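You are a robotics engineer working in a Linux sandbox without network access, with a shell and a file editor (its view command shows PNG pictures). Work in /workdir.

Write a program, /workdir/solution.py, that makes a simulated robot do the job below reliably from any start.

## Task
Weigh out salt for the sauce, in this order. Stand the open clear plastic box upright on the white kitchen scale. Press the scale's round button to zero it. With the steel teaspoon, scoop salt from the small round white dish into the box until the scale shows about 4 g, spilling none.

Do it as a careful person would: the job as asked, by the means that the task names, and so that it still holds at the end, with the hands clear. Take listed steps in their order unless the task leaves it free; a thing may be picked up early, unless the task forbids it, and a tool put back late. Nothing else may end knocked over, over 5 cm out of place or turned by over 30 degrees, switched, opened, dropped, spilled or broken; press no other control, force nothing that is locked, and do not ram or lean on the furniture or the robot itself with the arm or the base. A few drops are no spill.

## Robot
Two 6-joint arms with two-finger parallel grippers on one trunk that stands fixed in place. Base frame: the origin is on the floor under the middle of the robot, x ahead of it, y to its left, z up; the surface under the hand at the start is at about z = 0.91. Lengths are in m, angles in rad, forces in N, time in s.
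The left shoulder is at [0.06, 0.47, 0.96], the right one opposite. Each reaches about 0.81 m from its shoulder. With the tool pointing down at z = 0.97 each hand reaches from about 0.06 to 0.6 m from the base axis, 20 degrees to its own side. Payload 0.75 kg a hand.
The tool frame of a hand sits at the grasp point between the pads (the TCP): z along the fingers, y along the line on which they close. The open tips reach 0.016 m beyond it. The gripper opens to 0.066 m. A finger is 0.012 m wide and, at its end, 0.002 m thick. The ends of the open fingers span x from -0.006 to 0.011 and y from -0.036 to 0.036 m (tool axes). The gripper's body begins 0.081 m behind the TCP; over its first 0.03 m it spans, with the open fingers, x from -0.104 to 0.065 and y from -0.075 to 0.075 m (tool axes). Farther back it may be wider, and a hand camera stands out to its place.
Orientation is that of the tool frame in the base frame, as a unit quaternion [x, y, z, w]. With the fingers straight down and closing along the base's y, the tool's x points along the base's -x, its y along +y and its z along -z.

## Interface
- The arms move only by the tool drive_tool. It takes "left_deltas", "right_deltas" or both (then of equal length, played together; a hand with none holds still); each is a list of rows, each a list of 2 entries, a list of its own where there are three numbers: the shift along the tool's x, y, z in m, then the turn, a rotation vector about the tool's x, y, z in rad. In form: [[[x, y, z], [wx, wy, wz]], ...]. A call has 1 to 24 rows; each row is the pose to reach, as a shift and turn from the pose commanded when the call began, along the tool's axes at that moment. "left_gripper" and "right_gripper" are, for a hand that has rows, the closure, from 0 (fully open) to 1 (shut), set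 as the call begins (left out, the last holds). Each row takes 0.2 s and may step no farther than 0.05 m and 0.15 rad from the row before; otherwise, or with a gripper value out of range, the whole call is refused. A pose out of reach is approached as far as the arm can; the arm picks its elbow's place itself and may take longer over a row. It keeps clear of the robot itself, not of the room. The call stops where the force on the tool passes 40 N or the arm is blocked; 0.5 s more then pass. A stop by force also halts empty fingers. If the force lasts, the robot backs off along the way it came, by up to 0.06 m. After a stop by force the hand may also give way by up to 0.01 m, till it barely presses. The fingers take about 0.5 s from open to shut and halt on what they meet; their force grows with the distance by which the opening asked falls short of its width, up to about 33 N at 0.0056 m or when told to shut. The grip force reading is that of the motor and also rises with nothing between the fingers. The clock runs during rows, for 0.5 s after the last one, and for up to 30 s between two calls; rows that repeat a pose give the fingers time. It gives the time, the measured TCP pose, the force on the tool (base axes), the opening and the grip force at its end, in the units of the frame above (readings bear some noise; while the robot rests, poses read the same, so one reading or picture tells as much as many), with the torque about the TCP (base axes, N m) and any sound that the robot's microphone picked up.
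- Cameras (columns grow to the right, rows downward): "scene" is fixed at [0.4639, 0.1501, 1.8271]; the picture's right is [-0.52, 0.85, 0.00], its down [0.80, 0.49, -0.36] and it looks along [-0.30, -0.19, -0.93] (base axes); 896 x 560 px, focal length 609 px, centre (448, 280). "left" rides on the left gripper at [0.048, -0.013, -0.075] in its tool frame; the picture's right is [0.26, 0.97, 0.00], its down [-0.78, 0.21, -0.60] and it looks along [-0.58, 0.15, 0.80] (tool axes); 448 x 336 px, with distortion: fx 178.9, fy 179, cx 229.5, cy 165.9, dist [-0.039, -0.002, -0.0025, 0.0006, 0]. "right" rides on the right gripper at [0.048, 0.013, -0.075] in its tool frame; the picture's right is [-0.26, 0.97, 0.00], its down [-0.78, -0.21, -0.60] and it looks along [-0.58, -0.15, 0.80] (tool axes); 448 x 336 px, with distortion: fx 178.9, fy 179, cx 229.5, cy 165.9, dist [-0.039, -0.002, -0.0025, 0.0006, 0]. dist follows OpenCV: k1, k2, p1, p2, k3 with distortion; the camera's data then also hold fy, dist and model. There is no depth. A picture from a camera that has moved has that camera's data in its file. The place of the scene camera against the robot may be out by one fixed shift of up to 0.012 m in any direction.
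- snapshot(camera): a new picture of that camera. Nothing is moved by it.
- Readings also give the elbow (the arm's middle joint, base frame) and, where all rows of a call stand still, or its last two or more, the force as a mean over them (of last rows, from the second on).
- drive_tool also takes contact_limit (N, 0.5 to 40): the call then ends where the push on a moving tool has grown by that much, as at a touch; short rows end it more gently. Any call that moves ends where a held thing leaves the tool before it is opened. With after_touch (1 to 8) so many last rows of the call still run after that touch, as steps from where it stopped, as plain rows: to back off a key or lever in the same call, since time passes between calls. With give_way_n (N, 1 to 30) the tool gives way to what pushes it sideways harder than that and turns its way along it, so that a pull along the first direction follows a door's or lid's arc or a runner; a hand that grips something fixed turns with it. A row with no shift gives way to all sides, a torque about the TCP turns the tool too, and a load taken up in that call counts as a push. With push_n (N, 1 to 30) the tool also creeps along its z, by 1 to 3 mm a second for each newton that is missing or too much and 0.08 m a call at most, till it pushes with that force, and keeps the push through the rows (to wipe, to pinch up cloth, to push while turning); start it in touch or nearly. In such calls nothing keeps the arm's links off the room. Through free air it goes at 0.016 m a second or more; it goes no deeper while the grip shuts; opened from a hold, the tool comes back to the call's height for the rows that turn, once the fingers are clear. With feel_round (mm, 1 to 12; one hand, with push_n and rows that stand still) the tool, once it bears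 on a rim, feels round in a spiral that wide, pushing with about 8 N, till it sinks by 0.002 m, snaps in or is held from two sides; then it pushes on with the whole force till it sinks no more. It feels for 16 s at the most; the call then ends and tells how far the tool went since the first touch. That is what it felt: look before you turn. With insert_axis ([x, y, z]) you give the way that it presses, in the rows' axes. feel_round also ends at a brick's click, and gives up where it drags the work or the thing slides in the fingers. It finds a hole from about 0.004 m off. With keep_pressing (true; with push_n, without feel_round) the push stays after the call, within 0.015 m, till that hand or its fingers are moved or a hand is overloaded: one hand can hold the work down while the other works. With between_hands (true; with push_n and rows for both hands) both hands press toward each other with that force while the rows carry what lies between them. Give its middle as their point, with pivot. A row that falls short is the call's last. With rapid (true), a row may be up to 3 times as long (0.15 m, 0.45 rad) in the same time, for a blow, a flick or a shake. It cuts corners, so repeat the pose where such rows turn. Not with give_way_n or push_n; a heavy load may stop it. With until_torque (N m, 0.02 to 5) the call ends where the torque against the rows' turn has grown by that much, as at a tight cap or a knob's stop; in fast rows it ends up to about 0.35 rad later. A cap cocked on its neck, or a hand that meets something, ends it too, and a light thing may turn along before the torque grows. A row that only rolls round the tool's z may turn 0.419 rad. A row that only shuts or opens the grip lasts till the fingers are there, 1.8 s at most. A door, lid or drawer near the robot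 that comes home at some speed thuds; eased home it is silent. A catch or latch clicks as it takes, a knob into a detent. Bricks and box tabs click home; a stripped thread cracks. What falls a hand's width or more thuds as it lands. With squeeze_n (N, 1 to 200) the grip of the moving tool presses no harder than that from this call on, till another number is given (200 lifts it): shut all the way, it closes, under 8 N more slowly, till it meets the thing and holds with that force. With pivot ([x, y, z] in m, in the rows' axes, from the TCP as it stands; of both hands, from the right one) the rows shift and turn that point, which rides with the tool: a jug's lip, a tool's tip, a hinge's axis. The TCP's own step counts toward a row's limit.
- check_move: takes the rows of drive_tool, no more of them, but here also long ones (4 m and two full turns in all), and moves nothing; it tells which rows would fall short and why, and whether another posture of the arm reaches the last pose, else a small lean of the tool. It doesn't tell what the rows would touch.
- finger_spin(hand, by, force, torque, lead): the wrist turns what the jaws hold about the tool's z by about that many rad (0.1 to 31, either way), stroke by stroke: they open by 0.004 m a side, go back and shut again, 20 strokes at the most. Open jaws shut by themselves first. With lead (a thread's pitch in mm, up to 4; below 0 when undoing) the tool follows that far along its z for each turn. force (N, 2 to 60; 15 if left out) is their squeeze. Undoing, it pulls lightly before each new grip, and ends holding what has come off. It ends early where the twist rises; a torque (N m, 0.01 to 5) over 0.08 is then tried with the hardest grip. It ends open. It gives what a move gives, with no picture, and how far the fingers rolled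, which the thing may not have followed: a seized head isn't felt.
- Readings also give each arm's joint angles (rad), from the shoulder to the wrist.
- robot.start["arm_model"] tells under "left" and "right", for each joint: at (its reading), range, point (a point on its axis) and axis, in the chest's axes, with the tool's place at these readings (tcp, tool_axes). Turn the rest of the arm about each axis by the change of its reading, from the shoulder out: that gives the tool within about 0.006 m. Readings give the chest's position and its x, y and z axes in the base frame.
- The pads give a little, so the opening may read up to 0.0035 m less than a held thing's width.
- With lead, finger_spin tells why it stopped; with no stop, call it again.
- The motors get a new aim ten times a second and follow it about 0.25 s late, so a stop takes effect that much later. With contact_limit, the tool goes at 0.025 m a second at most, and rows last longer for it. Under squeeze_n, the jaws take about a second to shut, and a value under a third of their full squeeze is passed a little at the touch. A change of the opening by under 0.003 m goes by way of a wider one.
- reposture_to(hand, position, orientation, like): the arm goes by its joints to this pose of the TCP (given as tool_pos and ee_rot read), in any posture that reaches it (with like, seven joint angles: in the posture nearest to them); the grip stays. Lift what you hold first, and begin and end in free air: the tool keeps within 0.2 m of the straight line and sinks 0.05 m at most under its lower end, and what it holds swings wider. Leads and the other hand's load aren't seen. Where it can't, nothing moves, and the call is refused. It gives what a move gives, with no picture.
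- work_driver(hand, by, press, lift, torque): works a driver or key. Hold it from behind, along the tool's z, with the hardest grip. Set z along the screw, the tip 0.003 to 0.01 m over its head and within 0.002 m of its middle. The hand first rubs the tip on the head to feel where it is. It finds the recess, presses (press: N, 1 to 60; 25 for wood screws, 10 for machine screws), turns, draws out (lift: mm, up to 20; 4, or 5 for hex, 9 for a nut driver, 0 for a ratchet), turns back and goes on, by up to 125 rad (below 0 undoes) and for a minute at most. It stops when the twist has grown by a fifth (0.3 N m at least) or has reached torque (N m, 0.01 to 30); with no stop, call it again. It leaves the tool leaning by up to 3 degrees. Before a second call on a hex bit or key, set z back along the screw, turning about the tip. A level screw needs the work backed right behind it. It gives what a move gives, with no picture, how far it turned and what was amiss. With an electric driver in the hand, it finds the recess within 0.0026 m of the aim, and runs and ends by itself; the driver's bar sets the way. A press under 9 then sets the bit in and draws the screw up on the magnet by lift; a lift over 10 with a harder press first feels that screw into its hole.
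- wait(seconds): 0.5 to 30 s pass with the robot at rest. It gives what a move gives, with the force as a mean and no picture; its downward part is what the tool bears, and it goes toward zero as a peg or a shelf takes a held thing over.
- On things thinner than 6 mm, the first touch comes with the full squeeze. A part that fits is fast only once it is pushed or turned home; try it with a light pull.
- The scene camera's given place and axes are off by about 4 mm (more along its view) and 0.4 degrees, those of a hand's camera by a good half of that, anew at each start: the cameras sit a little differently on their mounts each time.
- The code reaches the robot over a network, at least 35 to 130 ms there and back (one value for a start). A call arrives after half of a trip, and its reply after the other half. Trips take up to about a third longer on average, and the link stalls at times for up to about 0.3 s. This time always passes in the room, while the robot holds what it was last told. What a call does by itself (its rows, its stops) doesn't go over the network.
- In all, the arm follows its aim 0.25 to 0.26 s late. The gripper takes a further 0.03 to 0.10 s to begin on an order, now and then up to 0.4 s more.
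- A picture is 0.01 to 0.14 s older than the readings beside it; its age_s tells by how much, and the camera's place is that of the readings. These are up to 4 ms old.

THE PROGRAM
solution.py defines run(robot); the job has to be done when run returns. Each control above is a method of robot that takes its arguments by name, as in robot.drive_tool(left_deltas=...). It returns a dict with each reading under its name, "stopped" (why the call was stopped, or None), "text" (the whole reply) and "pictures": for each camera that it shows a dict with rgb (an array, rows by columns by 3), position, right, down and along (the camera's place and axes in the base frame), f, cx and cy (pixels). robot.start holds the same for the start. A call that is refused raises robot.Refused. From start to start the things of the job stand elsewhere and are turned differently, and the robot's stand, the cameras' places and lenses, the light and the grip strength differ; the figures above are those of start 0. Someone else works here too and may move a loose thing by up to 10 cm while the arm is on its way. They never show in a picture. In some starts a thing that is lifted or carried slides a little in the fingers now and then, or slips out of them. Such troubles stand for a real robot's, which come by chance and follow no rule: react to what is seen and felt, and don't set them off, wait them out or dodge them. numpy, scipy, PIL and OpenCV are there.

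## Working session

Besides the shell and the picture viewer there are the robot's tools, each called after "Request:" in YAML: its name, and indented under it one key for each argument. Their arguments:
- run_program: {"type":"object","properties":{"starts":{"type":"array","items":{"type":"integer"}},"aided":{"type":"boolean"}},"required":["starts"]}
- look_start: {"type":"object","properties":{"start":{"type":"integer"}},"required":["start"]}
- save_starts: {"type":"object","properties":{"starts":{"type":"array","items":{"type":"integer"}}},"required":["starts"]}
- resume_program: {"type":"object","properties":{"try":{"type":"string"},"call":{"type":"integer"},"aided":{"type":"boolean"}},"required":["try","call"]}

Start 0 reads:
t: 0.0
left_tool_pos: [0.2811, 0.0745, 1.1212]
left_ee_rot: [0.0, 1.0, 0.007, -0.002]
left_ft_force: [-0.8, 0.9, -0.9]
left_moment: [-0.07, -0.02, 0.01]
left_finger_gap: 0.066
left_grasp_force: 0.1
left_joint angles: [1.061, 0.424, 0.0, 0.764, -0.002, 1.969, 1.059]
left_elbow: [0.1484, 0.3153, 1.2082]
right_tool_pos: [0.293, -0.1998, 1.1227]
right_ee_rot: [0.0, 1.0, -0.004, -0.003]
right_ft_force: [-1.5, -1.0, -0.3]
right_moment: [-0.01, 0.02, 0.01]
right_finger_gap: 0.0661
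right_grasp_force: 0.1
right_joint angles: [0.859, 0.021, 0.0, 1.337, 0.0, 1.794, 0.859]
right_elbow: [0.1048, -0.4203, 1.2626]
chest position: [0.0002, 0.0, 0.96]
chest axes: [[1.0, 0.0, 0.0], [0.0, 1.0, 0.0], [0.0, 0.0, 1.0]]
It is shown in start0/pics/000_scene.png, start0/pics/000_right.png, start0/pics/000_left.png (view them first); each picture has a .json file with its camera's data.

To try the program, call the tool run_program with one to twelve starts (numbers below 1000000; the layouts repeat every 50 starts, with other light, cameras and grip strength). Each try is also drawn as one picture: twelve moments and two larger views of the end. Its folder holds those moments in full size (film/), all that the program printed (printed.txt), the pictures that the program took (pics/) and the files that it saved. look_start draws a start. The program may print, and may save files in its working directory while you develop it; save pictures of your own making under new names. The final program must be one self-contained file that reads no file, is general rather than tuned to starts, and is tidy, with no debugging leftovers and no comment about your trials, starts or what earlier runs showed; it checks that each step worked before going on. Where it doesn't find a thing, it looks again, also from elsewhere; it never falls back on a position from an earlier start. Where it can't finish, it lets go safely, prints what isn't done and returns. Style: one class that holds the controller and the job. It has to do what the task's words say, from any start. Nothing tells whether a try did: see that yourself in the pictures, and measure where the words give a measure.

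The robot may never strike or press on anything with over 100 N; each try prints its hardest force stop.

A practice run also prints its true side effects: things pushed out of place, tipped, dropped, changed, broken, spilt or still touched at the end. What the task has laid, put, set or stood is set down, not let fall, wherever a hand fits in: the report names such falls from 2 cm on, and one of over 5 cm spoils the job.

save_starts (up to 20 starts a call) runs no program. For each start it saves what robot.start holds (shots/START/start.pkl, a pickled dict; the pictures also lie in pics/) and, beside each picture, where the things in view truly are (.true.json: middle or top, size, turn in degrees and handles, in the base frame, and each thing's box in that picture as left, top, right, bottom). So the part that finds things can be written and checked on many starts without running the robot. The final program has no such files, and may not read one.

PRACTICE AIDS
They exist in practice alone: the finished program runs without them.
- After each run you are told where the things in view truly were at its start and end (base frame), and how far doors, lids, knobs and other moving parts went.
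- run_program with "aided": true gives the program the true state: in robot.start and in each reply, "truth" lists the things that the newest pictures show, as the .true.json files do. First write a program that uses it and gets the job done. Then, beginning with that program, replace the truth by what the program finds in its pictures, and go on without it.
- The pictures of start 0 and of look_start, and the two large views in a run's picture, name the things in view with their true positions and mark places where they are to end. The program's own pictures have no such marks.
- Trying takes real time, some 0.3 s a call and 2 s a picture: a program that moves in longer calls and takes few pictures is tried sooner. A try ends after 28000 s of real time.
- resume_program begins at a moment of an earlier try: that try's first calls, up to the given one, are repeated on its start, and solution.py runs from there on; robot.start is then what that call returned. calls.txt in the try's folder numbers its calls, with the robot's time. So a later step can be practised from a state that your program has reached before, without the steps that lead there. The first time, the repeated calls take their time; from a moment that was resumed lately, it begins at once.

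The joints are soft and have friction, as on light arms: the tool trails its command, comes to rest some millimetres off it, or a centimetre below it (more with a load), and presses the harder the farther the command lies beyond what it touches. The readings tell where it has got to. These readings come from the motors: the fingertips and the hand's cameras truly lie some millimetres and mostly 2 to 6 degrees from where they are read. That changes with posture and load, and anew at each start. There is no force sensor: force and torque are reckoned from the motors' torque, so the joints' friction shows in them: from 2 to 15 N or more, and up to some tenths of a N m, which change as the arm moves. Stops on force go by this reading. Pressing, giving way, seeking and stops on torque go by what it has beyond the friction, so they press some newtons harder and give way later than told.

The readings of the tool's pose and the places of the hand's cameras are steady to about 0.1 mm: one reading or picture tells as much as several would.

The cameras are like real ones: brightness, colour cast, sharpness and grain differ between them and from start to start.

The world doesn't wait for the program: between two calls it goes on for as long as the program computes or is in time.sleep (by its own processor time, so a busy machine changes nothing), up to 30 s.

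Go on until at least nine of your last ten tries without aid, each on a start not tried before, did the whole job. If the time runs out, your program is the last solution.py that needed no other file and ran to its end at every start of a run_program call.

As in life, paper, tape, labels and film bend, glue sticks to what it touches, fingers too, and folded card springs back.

```bash
cd /workdir; ls -laR . | head -60; cat start0/pics/*.json; nproc; free -g; python3 -c "import cv2, scipy, numpy; print(cv2.__version__, scipy.__version__, numpy.__version__)"
```

```text
.:
total 16
drwxr-xr-x  4 agent agent 4096 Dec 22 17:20 .
drwxr-xr-x 22 root  root  4096 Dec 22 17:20 ..
drwxr-xr-x  2 agent agent 4096 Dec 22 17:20 pics
drwxr-xr-x  3 agent agent 4096 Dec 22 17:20 start0

./pics:
total 8
drwxr-xr-x 2 agent agent 4096 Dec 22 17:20 .
drwxr-xr-x 4 agent agent 4096 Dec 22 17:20 ..

./start0:
total 12
drwxr-xr-x 3 agent agent 4096 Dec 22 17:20 .
drwxr-xr-x 4 agent agent 4096 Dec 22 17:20 ..
drwxr-xr-x 2 agent agent 4096 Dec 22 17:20 pics

./start0/pics:
total 1156
drwxr-xr-x 2 agent agent   4096 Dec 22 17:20 .
drwxr-xr-x 3 agent agent   4096 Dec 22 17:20 ..
-rw-r--r-- 1 agent agent    274 Jan  1  1970 000_left.json
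-rw-r--r-- 1 agent agent 228988 Jan  1  1970 000_left.png
-rw-r--r-- 1 agent agent    277 Jan  1  1970 000_right.json
-rw-r--r-- 1 agent agent 200707 Jan  1  1970 000_right.png
-rw-r--r-- 1 agent agent    198 Jan  1  1970 000_scene.json
-rw-r--r-- 1 agent agent 725943 Jan  1  1970 000_scene.png
{"position": [0.2327, 0.061, 1.1963], "right": [-0.2566, 0.9665, 0.0129], "down": [0.7788, 0.1989, 0.595], "along": [0.5724, 0.1626, -0.8036], "f": 178.9, "cx": 229.5, "cy": 165.9, "fy": 179.0, "dist": [-0.039, -0.002, -0.0025, 0.0006, 0], "model": "radial", "age_s": 0.105}{"position": [0.2461, -0.1858, 1.1989], "right": [0.2545, 0.967, -0.0106], "down": [0.7792, -0.1985, 0.5945], "along": [0.5728, -0.1596, -0.804], "f": 178.9, "cx": 229.5, "cy": 165.9, "fy": 179.0, "dist": [-0.039, -0.002, -0.0025, 0.0006, 0], "model": "radial", "age_s": 0.116}{"position": [0.4639, 0.1501, 1.8271], "right": [-0.5249, 0.8512, 0.0], "down": [0.7955, 0.4905, -0.3558], "along": [-0.3029, -0.1868, -0.9345], "f": 608.6, "cx": 448.0, "cy": 280.0, "age_s": 0.115}2
               total        used        free      shared  buff/cache   available
Mem:               3           0           3           0           0           3
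Swap:              0           0           0
4.12.0 1.16.1 2.3.5
```

View /workdir/start0/pics/000_scene.png

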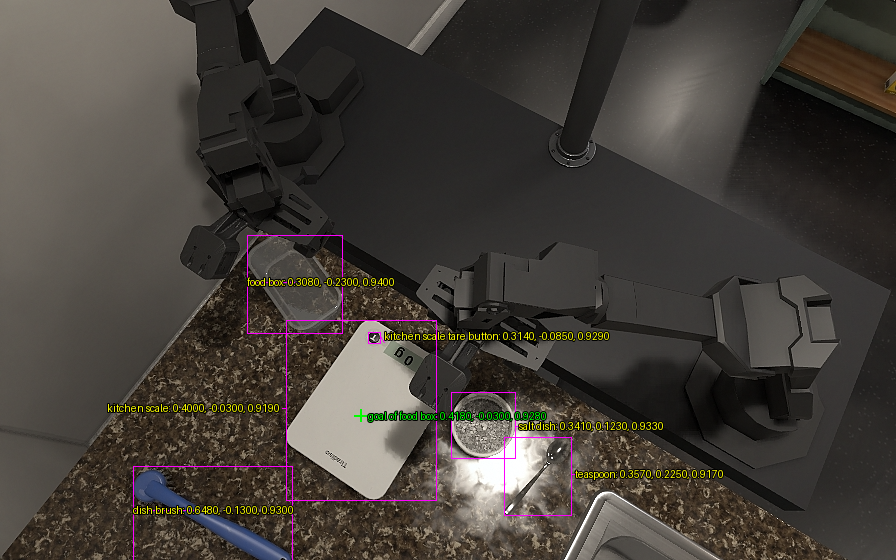

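View /workdir/start0/pics/000_right.png

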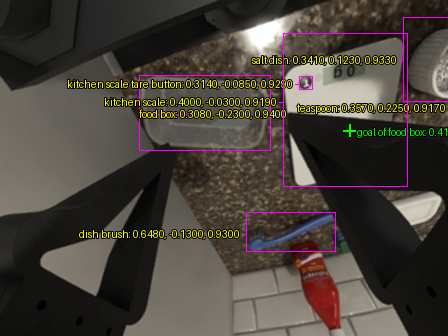

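View /workdir/start0/pics/000_left.png

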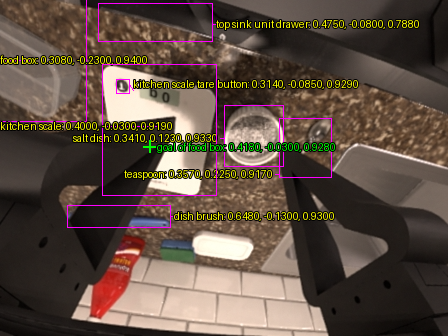

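Request:
save_starts:
  starts: [0,1,2,3,4,5,6,7,8,9,10,11,12,13,14,15,16,17,18,19]

```text
shots/0: start.pkl, pics/000_scene.true.json, pics/000_right.true.json, pics/000_left.true.json
shots/1: start.pkl, pics/000_scene.true.json, pics/000_right.true.json, pics/000_left.true.json
shots/2: start.pkl, pics/000_scene.true.json, pics/000_right.true.json, pics/000_left.true.json
shots/3: start.pkl, pics/000_scene.true.json, pics/000_right.true.json, pics/000_left.true.json
shots/4: start.pkl, pics/000_scene.true.json, pics/000_right.true.json, pics/000_left.true.json
shots/5: start.pkl, pics/000_scene.true.json, pics/000_right.true.json, pics/000_left.true.json
shots/6: start.pkl, pics/000_scene.true.json, pics/000_right.true.json, pics/000_left.true.json
shots/7: start.pkl, pics/000_scene.true.json, pics/000_right.true.json, pics/000_left.true.json
shots/8: start.pkl, pics/000_scene.true.json, pics/000_right.true.json, pics/000_left.true.json
shots/9: start.pkl, pics/000_scene.true.json, pics/000_right.true.json, pics/000_left.true.json
shots/10: start.pkl, pics/000_scene.true.json, pics/000_right.true.json, pics/000_left.true.json
shots/11: start.pkl, pics/000_scene.true.json, pics/000_right.true.json, pics/000_left.true.json
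shots/12: start.pkl, pics/000_scene.true.json, pics/000_right.true.json, pics/000_left.true.json
shots/13: start.pkl, pics/000_scene.true.json, pics/000_right.true.json, pics/000_left.true.json
shots/14: start.pkl, pics/000_scene.true.json, pics/000_right.true.json, pics/000_left.true.json
shots/15: start.pkl, pics/000_scene.true.json, pics/000_right.true.json, pics/000_left.true.json
shots/16: start.pkl, pics/000_scene.true.json, pics/000_right.true.json, pics/000_left.true.json
shots/17: start.pkl, pics/000_scene.true.json, pics/000_right.true.json, pics/000_left.true.json
shots/18: start.pkl, pics/000_scene.true.json, pics/000_right.true.json, pics/000_left.true.json
shots/19: start.pkl, pics/000_scene.true.json, pics/000_right.true.json, pics/000_left.true.json
```

```bash
cd /workdir; ls -la shots/0 shots/0/pics; cat shots/0/pics/000_scene.true.json; echo; python3 -c "
import pickle
s=pickle.load(open('shots/0/start.pkl','rb'))
for k,v in s.items():
    if k=='pictures':
        for c,p in v.items(): print(c,{a:(b if a!='rgb' else b.shape) for a,b in p.items()})
    else: print(k,':',v)
"
```

```text
shots/0:
total 2372
drwxr-xr-x  3 agent agent    4096 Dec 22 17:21 .
drwxr-xr-x 22 agent agent    4096 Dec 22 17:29 ..
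drwxr-xr-x  2 agent agent    4096 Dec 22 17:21 pics
-rw-r--r--  1 agent agent 2413322 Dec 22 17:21 start.pkl

shots/0/pics:
total 1132
drwxr-xr-x 2 agent agent   4096 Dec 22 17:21 .
drwxr-xr-x 3 agent agent   4096 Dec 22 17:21 ..
-rw-r--r-- 1 agent agent    274 Jan  1  1970 000_left.json
-rw-r--r-- 1 agent agent 215926 Jan  1  1970 000_left.png
-rw-r--r-- 1 agent agent   1467 Jan  1  1970 000_left.true.json
-rw-r--r-- 1 agent agent    277 Jan  1  1970 000_right.json
-rw-r--r-- 1 agent agent 193233 Jan  1  1970 000_right.png
-rw-r--r-- 1 agent agent   1442 Jan  1  1970 000_right.true.json
-rw-r--r-- 1 agent agent    198 Jan  1  1970 000_scene.json
-rw-r--r-- 1 agent agent 708772 Jan  1  1970 000_scene.png
-rw-r--r-- 1 agent agent   1448 Jan  1  1970 000_scene.true.json
{"time_s": 0.0, "things": [{"name": "food box", "centre": [0.308, -0.23, 0.94], "size": [0.162, 0.09, 0.061], "yaw": 69.0, "tilt": 0, "foot_top_z": [0.91, 0.971], "box": [247, 235, 342, 333]}, {"name": "kitchen scale pan", "top": [0.418, -0.03, 0.928], "size": [0.146, 0.14], "yaw": -90.0}, {"name": "kitchen scale tare button", "centre": [0.314, -0.085, 0.929], "handles": [[0.314, -0.085, 0.931]], "moves": "slides", "axis": [0.0, 0.0, -1.0], "now": -0.0, "shut_open": [0.0, 0.002], "box": [368, 332, 380, 343]}, {"name": "teaspoon", "centre": [0.357, 0.225, 0.917], "size": [0.14, 0.029, 0.014], "yaw": 169.0, "tilt": 0, "foot_top_z": [0.91, 0.924], "handles": [[0.376, 0.221, 0.917]], "box": [504, 437, 571, 515]}, {"name": "salt dish", "centre": [0.341, 0.123, 0.933], "size": [0.09, 0.088, 0.046], "yaw": 97.0, "tilt": 0, "foot_top_z": [0.91, 0.956], "box": [451, 392, 515, 458]}, {"name": "kitchen scale", "centre": [0.4, -0.03, 0.919], "size": [0.17, 0.22, 0.018], "yaw": -90.0, "tilt": 0, "foot_top_z": [0.91, 0.928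], "box": [286, 320, 436, 500]}, {"name": "top sink unit drawer", "centre": [0.475, -0.08, 0.788], "handles": [[0.23, -0.08, 0.805]], "moves": "slides", "axis": [-1.0, 0.0, 0.0], "now": 0.0, "shut_open": [0.0, 0.475]}, {"name": "dish brush", "centre": [0.648, -0.13, 0.93], "size": [0.25, 0.05, 0.039], "yaw": -85.0, "tilt": 0, "foot_top_z": [0.91, 0.949], "handles": [[0.642, -0.065, 0.923]], "box": [133, 466, 292, 560]}]}
stopped : None
text : t: 0.0
left_tool_pos: [0.2811, 0.0745, 1.1212]
left_ee_rot: [0.0, 1.0, 0.007, -0.002]
left_ft_force: [-0.8, 0.9, -0.9]
left_moment: [-0.07, -0.02, 0.01]
left_finger_gap: 0.066
left_grasp_force: 0.1
left_joint angles: [1.061, 0.424, 0.0, 0.764, -0.002, 1.969, 1.059]
left_elbow: [0.1484, 0.3153, 1.2082]
right_tool_pos: [0.293, -0.1998, 1.1227]
right_ee_rot: [0.0, 1.0, -0.004, -0.003]
right_ft_force: [-1.5, -1.0, -0.3]
right_moment: [-0.01, 0.02, 0.01]
right_finger_gap: 0.0661
right_grasp_force: 0.1
right_joint angles: [0.859, 0.021, 0.0, 1.337, 0.0, 1.794, 0.859]
right_elbow: [0.1048, -0.4203, 1.2626]
chest position: [0.0002, 0.0, 0.96]
chest axes: [[1.0, 0.0, 0.0], [0.0, 1.0, 0.0], [0.0, 0.0, 1.0]]
t : 0.0
left_tool_pos : [0.2811, 0.0745, 1.1212]
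left_ee_rot : [0.0, 1.0, 0.007, -0.002]
left_ft_force : [-0.8, 0.9, -0.9]
left_moment : [-0.07, -0.02, 0.01]
left_finger_gap : 0.066
left_grasp_force : 0.1
left_joint angles : [1.061, 0.424, 0.0, 0.764, -0.002, 1.969, 1.059]
left_elbow : [0.1484, 0.3153, 1.2082]
right_tool_pos : [0.293, -0.1998, 1.1227]
right_ee_rot : [0.0, 1.0, -0.004, -0.003]
right_ft_force : [-1.5, -1.0, -0.3]
right_moment : [-0.01, 0.02, 0.01]
right_finger_gap : 0.0661
right_grasp_force : 0.1
right_joint angles : [0.859, 0.021, 0.0, 1.337, 0.0, 1.794, 0.859]
right_elbow : [0.1048, -0.4203, 1.2626]
chest position : [0.0002, 0.0, 0.96]
chest axes : [[1.0, 0.0, 0.0], [0.0, 1.0, 0.0], [0.0, 0.0, 1.0]]
scene {'position': array([0.4639, 0.1501, 1.8271]), 'right': array([-0.5249,  0.8512,  0.    ]), 'down': array([ 0.7955,  0.4905, -0.3558]), 'along': array([-0.3029, -0.1868, -0.9345]), 'f': 608.6, 'cx': 448.0, 'cy': 280.0, 'age_s': 0.115, 'rgb': (560, 896, 3)}
right {'position': array([ 0.2461, -0.1858,  1.1989]), 'right': array([ 0.2545,  0.967 , -0.0106]), 'down': array([ 0.7792, -0.1985,  0.5945]), 'along': array([ 0.5728, -0.1596, -0.804 ]), 'f': 178.9, 'cx': 229.5, 'cy': 165.9, 'fy': 179.0, 'dist': array([-0.039 , -0.002 , -0.0025,  0.0006,  0.    ]), 'model': 'radial', 'age_s': 0.116, 'rgb': (336, 448, 3)}
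left {'position': array([0.2327, 0.061 , 1.1963]), 'right': array([-0.2566,  0.9665,  0.0129]), 'down': array([0.7788, 0.1989, 0.595 ]), 'along': array([ 0.5724,  0.1626, -0.8036]), 'f': 178.9, 'cx': 229.5, 'cy': 165.9, 'fy': 179.0, 'dist': array([-0.039 , -0.002 , -0.0025,  0.0006,  0.    ]), 'model': 'radial', 'age_s': 0.105, 'rgb': (336, 448, 3)}
arm_model : {'left': {'at': [1.06186, 0.42429, 0.0, 0.76445, -0.00087, 1.96803, 1.05994], 'range': [[-3.05433, 3.05433], [-1.81514, 1.22173], [0.0, 0.0], [0.03491, 3.10669], [-3.05433, 3.05433], [-1.8326, 2.19911], [-3.05433, 3.05433]], 'point': [[0.06, 0.47, -0.0481], [0.06, 0.47, 0.0], [0.06, 0.47, 0.0], [0.1466, 0.3148, 0.2489], [0.237, 0.1527, 0.3235], [0.2822, 0.0717, 0.3608], [0.2815, 0.0731, 0.256]], 'axis': [[0.0, 0.0, -1.0], [0.8733, 0.4872, 0.0], [0.0, 0.0, 0.0], [0.8733, 0.4872, 0.0], [-0.4521, 0.8103, -0.3729], [0.8731, 0.4875, 0.0008], [0.0067, -0.0136, 0.9999]], 'slides': [False, False, False, False, False, False, False], 'tcp': [0.281, 0.0744, 0.1611], 'tool_axes': [[-1.0, 0.0007, 0.0059], [0.0008, 0.9999, 0.0136], [-0.0059, 0.0136, -0.9999]]}, 'right': {'at': [0.85923, 0.02025, 0.0, 1.33675, -0.00052, 1.79507, 0.85818], 'range': [[-3.05433, 3.05433], [-1.81514, 1.22173], [0.0, 0.0], [0.03491, 3.10669], [-3.05433, 3.05433], [-1.8326, 2.19911], [-3.05433, 3.05433]], 'point': [[0.06, -0.47, -0.048], [0.06, -0.47, 0.0], [0.06, -0.47, 0.0], [0.1028, -0.4203, 0.2987], [0.2305, -0.2723, 0.3412], [0.2943, -0.1983, 0.3624], [0.2936, -0.1991, 0.2577]], 'axis': [[0.0, 0.0, 1.0], [-0.7574, 0.653, 0.0], [0.0, 0.0, 0.0], [-0.7574, 0.653, 0.0], [0.6381, 0.7401, 0.2122], [-0.7573, 0.653, -0.0005], [-0.0064, -0.0082, -0.9999]], 'slides': [False, False, False, False, False, False, False], 'tcp': [0.2931, -0.1999, 0.1627], 'tool_axes':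 [[-1.0, -0.0002, 0.0056], [-0.0002, 1.0, -0.0082], [-0.0056, -0.0082, -1.0]]}}
```

Request:
save_starts:
  starts: [20,21,22,23,24,25,26,27,28,29,30,31,32,33,34]

```text
shots/20: start.pkl, pics/000_scene.true.json, pics/000_right.true.json, pics/000_left.true.json
shots/21: start.pkl, pics/000_scene.true.json, pics/000_right.true.json, pics/000_left.true.json
shots/22: start.pkl, pics/000_scene.true.json, pics/000_right.true.json, pics/000_left.true.json
shots/23: start.pkl, pics/000_scene.true.json, pics/000_right.true.json, pics/000_left.true.json
shots/24: start.pkl, pics/000_scene.true.json, pics/000_right.true.json, pics/000_left.true.json
shots/25: start.pkl, pics/000_scene.true.json, pics/000_right.true.json, pics/000_left.true.json
shots/26: start.pkl, pics/000_scene.true.json, pics/000_right.true.json, pics/000_left.true.json
shots/27: start.pkl, pics/000_scene.true.json, pics/000_right.true.json, pics/000_left.true.json
shots/28: start.pkl, pics/000_scene.true.json, pics/000_right.true.json, pics/000_left.true.json
shots/29: start.pkl, pics/000_scene.true.json, pics/000_right.true.json, pics/000_left.true.json
shots/30: start.pkl, pics/000_scene.true.json, pics/000_right.true.json, pics/000_left.true.json
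shots/31: start.pkl, pics/000_scene.true.json, pics/000_right.true.json, pics/000_left.true.json
shots/32: start.pkl, pics/000_scene.true.json, pics/000_right.true.json, pics/000_left.true.json
shots/33: start.pkl, pics/000_scene.true.json, pics/000_right.true.json, pics/000_left.true.json
shots/34: start.pkl, pics/000_scene.true.json, pics/000_right.true.json, pics/000_left.true.json
```

```bash
cd /workdir; mkdir -p tools tmp; cat > tools/summ.py <<'E'
import pickle,json,glob,os,numpy as np
for i in sorted(int(d) for d in os.listdir('shots')):
    s=pickle.load(open(f'shots/{i}/start.pkl','rb'))
    th={}
    for c in ['scene','left','right']:
        for t in json.load(open(f'shots/{i}/pics/000_{c}.true.json'))['things']: th.setdefault(t['name'],t)
    f=lambda n:(str(th[n].get('centre'))+' '+str(th[n].get('yaw',''))+' '+str(th[n].get('size',''))) if n in th else None
    print(i,'L',s['left_tool_pos'],'R',s['right_tool_pos'],'chest',s['chest position'], 'cam',s['pictures']['scene']['position'], s['arm_model']['left']['point'][1])
    for n in ['food box','kitchen scale','kitchen scale tare button','salt dish','teaspoon']: print('    ',n,f(n))
    print('    others',[(n,th[n].get('centre')) for n in th if n not in ['food box','kitchen scale','kitchen scale tare button','salt dish','teaspoon','kitchen scale pan']])
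E
python3 tools/summ.py | head -150
python3 - <<'E'
import cv2,numpy as np
for k in range(2):
    ims=[cv2.imread(f'/workdir/shots/{i}/pics/000_scene.png') for i in range(k*9+1,k*9+10)]
    ims=[cv2.resize(i,(672,420),interpolation=cv2.INTER_AREA) for i in ims]
    cv2.imwrite(f'/workdir/tmp/m{k}.png',np.vstack([np.hstack(ims[r*3:r*3+3]) for r in range(3)]))
E
```

```text
0 L [0.2811, 0.0745, 1.1212] R [0.293, -0.1998, 1.1227] chest [0.0002, 0.0, 0.96] cam [0.4639 0.1501 1.8271] [0.06, 0.47, 0.0]
     food box [0.308, -0.23, 0.94] 69.0 [0.162, 0.09, 0.061]
     kitchen scale [0.4, -0.03, 0.919] -90.0 [0.17, 0.22, 0.018]
     kitchen scale tare button [0.314, -0.085, 0.929]  
     salt dish [0.341, 0.123, 0.933] 97.0 [0.09, 0.088, 0.046]
     teaspoon [0.357, 0.225, 0.917] 169.0 [0.14, 0.029, 0.014]
    others [('top sink unit drawer', [0.475, -0.08, 0.788]), ('dish brush', [0.648, -0.13, 0.93])]
1 L [0.2713, 0.1037, 1.1218] R [0.3027, -0.1846, 1.1225] chest [-0.0, 0.0001, 0.96] cam [0.5569 0.2333 2.1978] [0.06, 0.47, 0.0]
     food box [0.329, -0.247, 0.94] -155.0 [0.162, 0.09, 0.061]
     kitchen scale [0.4, -0.03, 0.919] -90.0 [0.17, 0.22, 0.018]
     kitchen scale tare button [0.314, -0.085, 0.929]  
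     salt dish [0.278, 0.141, 0.933] -74.0 [0.09, 0.088, 0.046]
     teaspoon [0.46, 0.264, 0.918] -143.0 [0.14, 0.029, 0.014]
    others [('top sink unit drawer', [0.475, -0.08, 0.788]), ('dish brush', [0.648, -0.13, 0.93])]
2 L [0.2844, 0.0585, 1.1207] R [0.237, -0.6716, 1.117] chest [-0.0002, -0.0001, 0.9599] cam [ 0.6594 -0.2187  1.9775] [0.06, 0.47, 0.0]
     food box [0.452, -0.254, 0.94] -134.0 [0.162, 0.09, 0.061]
     kitchen scale [0.4, -0.03, 0.919] -90.0 [0.17, 0.22, 0.018]
     kitchen scale tare button [0.314, -0.085, 0.929]  
     salt dish [0.394, 0.129, 0.933] 70.0 [0.09, 0.088, 0.046]
     teaspoon [0.379, 0.26, 0.917] -148.0 [0.14, 0.029, 0.014]
    others [('top sink unit drawer', [0.475, -0.08, 0.788])]
3 L [0.2815, 0.0723, 1.1211] R [0.2435, -0.6661, 1.1154] chest [0.0001, 0.0, 0.96] cam [ 0.5799 -0.3356  2.0469] [0.06, 0.47, 0.0]
     food box [0.57, -0.244, 0.94] 130.0 [0.162, 0.09, 0.061]
     kitchen scale [0.5, -0.03, 0.919] -90.0 [0.17, 0.22, 0.018]
     kitchen scale tare button [0.414, -0.085, 0.929]  
     salt dish [0.52, 0.12, 0.933] 80.0 [0.09, 0.088, 0.046]
     teaspoon [0.619, 0.24, 0.917] 76.0 [0.14, 0.029, 0.014]
    others []
4 L [0.2748, 0.0952, 1.1213] R [0.3016, -0.1861, 1.1223] chest [-0.0, 0.0, 0.9602] cam [0.3523 0.2322 1.8288] [0.06, 0.47, 0.0]
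     food box [0.332, -0.204, 0.94] -4.0 [0.162, 0.09, 0.061]
     kitchen scale [0.4, -0.03, 0.919] -90.0 [0.17, 0.22, 0.018]
     kitchen scale tare button [0.314, -0.085, 0.929]  
     salt dish [0.415, 0.118, 0.933] 84.0 [0.09, 0.088, 0.046]
     teaspoon [0.292, 0.24, 0.917] 42.0 [0.14, 0.029, 0.014]
    others [('top sink unit drawer', [0.475, -0.08, 0.788]), ('dish brush', [0.648, -0.13, 0.93])]
5 L [0.2789, 0.0813, 1.1215] R [0.3142, -0.164, 1.1225] chest [0.0002, -0.0001, 0.96] cam [ 0.695  -0.2205  2.2255] [0.06, 0.47, 0.0]
     food box [0.502, -0.255, 0.94] -63.0 [0.162, 0.09, 0.061]
     kitchen scale [0.4, -0.03, 0.919] -90.0 [0.17, 0.22, 0.018]
     kitchen scale tare button [0.314, -0.085, 0.929]  
     salt dish [0.286, 0.121, 0.933] 172.0 [0.09, 0.088, 0.046]
     teaspoon [0.317, 0.237, 0.917] 17.0 [0.14, 0.029, 0.014]
    others [('dish brush', [0.648, -0.13, 0.93])]
6 L [0.2834, 0.0601, 1.1211] R [0.297, -0.1936, 1.1224] chest [0.0001, -0.0003, 0.96] cam [0.5446 0.1151 1.8716] [0.06, 0.47, 0.0]
     food box [0.453, -0.277, 0.94] -31.0 [0.162, 0.09, 0.061]
     kitchen scale [0.4, -0.03, 0.919] -90.0 [0.17, 0.22, 0.018]
     kitchen scale tare button [0.314, -0.085, 0.929]  
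     salt dish [0.387, 0.142, 0.933] 88.0 [0.09, 0.088, 0.046]
     teaspoon [0.291, 0.149, 0.917] 110.0 [0.14, 0.029, 0.014]
    others [('top sink unit drawer', [0.475, -0.08, 0.788]), ('dish brush', [0.648, -0.13, 0.93])]
7 L [0.314, 0.164, 1.122] R [0.2668, -0.6403, 1.1153] chest [-0.0, 0.0002, 0.96] cam [ 0.5887 -0.3783  1.9756] [0.06, 0.47, 0.0]
     food box [0.501, -0.15, 0.94] 172.0 [0.162, 0.09, 0.061]
     kitchen scale [0.4, 0.02, 0.919] -90.0 [0.17, 0.22, 0.018]
     kitchen scale tare button [0.314, -0.035, 0.929]  
     salt dish [0.266, 0.173, 0.933] -174.0 [0.09, 0.088, 0.046]
     teaspoon [0.32, 0.275, 0.917] 172.0 [0.14, 0.029, 0.014]
    others [('top sink unit drawer', [0.475, -0.03, 0.788]), ('lid', [0.7, 0.2, 0.919])]
8 L [0.2637, 0.1214, 1.1509] R [0.2445, -0.6653, 1.1166] chest [-0.0001, -0.0, 0.9601] cam [ 0.6457 -0.1618  1.9831] [0.06, 0.47, 0.0]
     food box [0.484, -0.222, 0.94] 178.0 [0.162, 0.09, 0.061]
     kitchen scale [0.45, -0.03, 0.919] -90.0 [0.17, 0.22, 0.018]
     kitchen scale tare button [0.364, -0.085, 0.929]  
     salt dish [0.366, 0.192, 0.933] 92.0 [0.09, 0.088, 0.046]
     teaspoon [0.55, 0.167, 0.917] 114.0 [0.14, 0.029, 0.014]
    others []
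9 L [0.2788, 0.0817, 1.1212] R [0.2588, -0.1304, 1.1477] chest [0.0, -0.0002, 0.9601] cam [0.3713 0.1289 1.8912] [0.06, 0.47, 0.0]
     food box [0.404, -0.255, 0.94] -29.0 [0.162, 0.09, 0.061]
     kitchen scale [0.4, -0.03, 0.919] -90.0 [0.17, 0.22, 0.018]
     kitchen scale tare button [0.314, -0.085, 0.929]  
     salt dish [0.49, 0.124, 0.933] 165.0 [0.09, 0.088, 0.046]
     teaspoon [0.291, 0.196, 0.917] 93.0 [0.14, 0.029, 0.014]
    others [('top sink unit drawer', [0.475, -0.08, 0.788]), ('dish brush', [0.648, -0.13, 0.93])]
10 L [0.2836, 0.064, 1.1208] R [0.2922, -0.201, 1.1227] chest [-0.0002, -0.0001, 0.9599] cam [ 0.6319 -0.0691  2.2032] [0.06, 0.47, 0.0]
     food box [0.346, -0.278, 0.94] -154.0 [0.162, 0.09, 0.061]
     kitchen scale [0.4, -0.03, 0.919] -90.0 [0.17, 0.22, 0.018]
     kitchen scale tare button [0.314, -0.085, 0.929]  
     salt dish [0.272, 0.142, 0.933] 93.0 [0.09, 0.088, 0.046]
     teaspoon [0.419, 0.22, 0.917] 70.0 [0.14, 0.029, 0.014]
    others [('top sink unit drawer', [0.475, -0.08, 0.788]), ('dish brush', [0.648, -0.13, 0.93])]
11 L [0.2689, 0.1107, 1.1217] R [0.2612, -0.1263, 1.1216] chest [0.0002, 0.0, 0.9599] cam [0.4542 0.0087 1.8546] [0.06, 0.47, 0.0]
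     food box [0.301, -0.232, 0.94] 37.0 [0.162, 0.09, 0.061]
     kitchen scale [0.4, -0.03, 0.919] -90.0 [0.17, 0.22, 0.018]
     kitchen scale tare button [0.314, -0.085, 0.929]  
     salt dish [0.447, 0.135, 0.933] -89.0 [0.09, 0.088, 0.046]
     teaspoon [0.316, 0.216, 0.917] 106.0 [0.14, 0.029, 0.014]
    others [('top sink unit drawer', [0.475, -0.08, 0.788]), ('dish brush', [0.648, -0.13, 0.93])]
12 L [0.2699, 0.1071, 1.1494] R [0.2588, -0.132, 1.1221] chest [0.0001, 0.0, 0.96] cam [ 0.3197 -0.1534  2.2416] [0.06, 0.47, 0.0]
     food box [0.396, -0.24, 0.94] 81.0 [0.162, 0.09, 0.061]
     kitchen scale [0.4, -0.03, 0.919] -90.0 [0.17, 0.22, 0.018]
     kitchen scale tare button [0.314, -0.085, 0.929]  
     salt dish [0.464, 0.126, 0.933] 80.0 [0.09, 0.088, 0.046]
     teaspoon [0.386, 0.245, 0.917] -32.0 [0.14, 0.029, 0.014]
    others [('top sink unit drawer', [0.475, -0.08, 0.788])]
13 L [0.3968, 0.4705, 1.1194] R [0.3221, -0.2673, 1.1233] chest [0.0, 0.0, 0.96] cam [0.0263 0.0919 1.9614] [0.06, 0.47, 0.0]
     food box [0.329, -0.303, 0.94] 133.0 [0.162, 0.09, 0.061]
     kitchen scale [0.4, -0.08, 0.919] -90.0 [0.17, 0.22, 0.018]
     kitchen scale tare button [0.314, -0.135, 0.929]  
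     salt dish [0.472, 0.09, 0.933] 11.0 [0.09, 0.088, 0.046]
     teaspoon [0.281, 0.103, 0.917] -115.0 [0.14, 0.029, 0.014]
    others [('tap spout', [0.7, 0.525, 1.182]), ('dish brush', [0.648, -0.18, 0.93]), ('top sink unit drawer', [0.475, -0.13, 0.788]), ('tap lever', [0.778, 0.465, 0.982])]
14 L [0.2825, 0.0696, 1.1203] R [0.314, -0.164, 1.1223] chest [0.0, -0.0002, 0.9598] cam [0.5847 0.1624 1.8967] [0.06, 0.47, 0.0]
     food box [0.488, -0.283, 0.94] 131.0 [0.162, 0.09, 0.061]
     kitchen scale [0.4, -0.03, 0.919] -90.0 [0.17, 0.22, 0.018]
     kitchen scale tare button [0.314, -0.085, 0.929]  
     salt dish [0.307, 0.138, 0.933] 84.0 [0.09, 0.088, 0.046]
     teaspoon [0.432, 0.258, 0.917] 13.0 [0.14, 0.029, 0.014]
    others [('dish brush', [0.648, -0.13, 0.93])]
15 L [0.2829, 0.065, 1.1214] R [0.32, -0.2699, 1.1237] chest [0.0001, 0.0002, 0.96] cam [0.3989 0.1303 1.913 ] [0.06, 0.47, 0.0]
     food box [0.4, -0.29, 0.94] -130.0 [0.162, 0.09, 0.061]
     kitchen scale [0.4, -0.08, 0.919] -90.0 [0.17, 0.22, 0.018]
     kitchen scale tare button [0.314, -0.135, 0.929]  
     salt dish [0.467, 0.075, 0.933] -110.0 [0.09, 0.088, 0.046]
     teaspoon [0.28, 0.215, 0.917] -97.0 [0.14, 0.029, 0.014]
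    others [('dish brush', [0.648, -0.18, 0.93]), ('top sink unit drawer', [0.475, -0.13, 0.788])]
16 L [0.2675, 0.1121, 1.1222] R [0.2711, -0.1032, 1.1215] chest [-0.0001, -0.0, 0.9601] cam [0.4893 0.1584 1.8988] [0.06, 0.47, 0.0]
     food box [0.437, -0.243, 0.94] 158.0 [0.162, 0.09, 0.061]
     kitchen scale [0.4, 0.02, 0.919] -90.0 [0.17, 0.22, 0.018]
     kitchen scale tare button [0.314, -0.035, 0.929]  
     salt dish [0.479, 0.213, 0.933] -68.0 [0.09, 0.088, 0.046]
     teaspoon [0.442, 0.299, 0.917] -180.0 [0.14, 0.029, 0.014]
    others [('top sink unit drawer', [0.475, -0.03, 0.788]), ('dish brush', [0.648, -0.08, 0.93])]
17 L [0.282, 0.0696, 1.1209] R [0.2942, -0.1972, 1.1537] chest [0.0, -0.0, 0.9599] cam [ 0.5579 -0.2726  1.8688] [0.06, 0.47, 0.0]
     food box [0.499, -0.328, 0.94] 106.0 [0.162, 0.09, 0.061]
     kitchen scale [0.45, -0.08, 0.919] -90.0 [0.17, 0.22, 0.018]
     kitchen scale tare button [0.364, -0.135, 0.929]  
     salt dish [0.568, 0.079, 0.933] 64.0 [0.09, 0.088, 0.046]
     teaspoon [0.384, 0.118, 0.917] 32.0 [0.14, 0.029, 0.014]
    others [('top sink unit drawer', [0.525, -0.13, 0.788])]
18 L [0.2793, 0.0779, 1.1217] R [0.2477, -0.6619, 1.1132] chest [0.0001, -0.0002, 0.96] cam [ 0.4617 -0.0373  2.0407] [0.06, 0.47, 0.0]
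     food box [0.58, -0.207, 0.94] -173.0 [0.162, 0.09, 0.061]
     kitchen scale [0.5, -0.03, 0.919] -90.0 [0.17, 0.22, 0.018]
     kitchen scale tare button [0.414, -0.085, 0.929]  
     salt dish [0.568, 0.133, 0.933] 139.0 [0.09, 0.088, 0.046]
     teaspoon [0.399, 0.243, 0.917] 165.0 [0.14, 0.029, 0.014]
    others []
19 L [0.2834, 0.0638, 1.1208] R [0.2564, -0.1348, 1.1226] chest [-0.0001, 0.0001, 0.9598] cam [0.4265 0.2539 1.8323] [0.06, 0.47, 0.0]
     food box [0.367, -0.247, 0.94] 119.0 [0.162, 0.09, 0.061]
     kitchen scale [0.4, -0.03, 0.919] -90.0 [0.17, 0.22, 0.018]
     kitchen scale tare button [0.314, -0.085, 0.929]  
     salt dish [0.47, 0.126, 0.933] -178.0 [0.09, 0.088, 0.046]
     teaspoon [0.298, 0.228, 0.917] 5.0 [0.14, 0.029, 0.014]
    others [('top sink unit drawer', [0.475, -0.08, 0.788]), ('dish brush', [0.648, -0.13, 0.93])]
20 L [0.3035, 0.1835, 1.1604] R [0.2775, -0.0831, 1.121] chest [-0.0001, -0.0001, 0.9598] cam [0.5744 0.1084 1.8642] [0.06, 0.47, 0.0]
     food box [0.462, -0.143, 0.94] -169.0 [0.162, 0.09, 0.061]
     kitchen scale [0.4, 0.02, 0.919] -90.0 [0.17, 0.22, 0.018]
     kitchen scale tare button [0.314, -0.035, 0.929]  
     salt dish [0.494, 0.197, 0.933] -116.0 [0.09, 0.088, 0.046]
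     teaspoon [0.324, 0.287, 0.917] -31.0 [0.14, 0.029, 0.014]
    others [('top sink unit drawer', [0.475, -0.03, 0.788]), ('dish brush', [0.648, -0.08, 0.93])]
21 L [0.2694, 0.1094, 1.1504] R [0.2548, -0.6554, 1.1429] chest [-0.0003, -0.0001, 0.96] cam [ 0.6666 -0.0355  1.988 ] [0.06, 0.47, 0.0]
     food box [0.565, -0.209, 0.94] -106.0 [0.162, 0.09, 0.061]
     kitchen scale [0.45, 0.02, 0.919] -90.0 [0.17, 0.22, 0.018]Exception ignored on flushing sys.stdout:
BrokenPipeError: [Errno 32] Broken pipe
```

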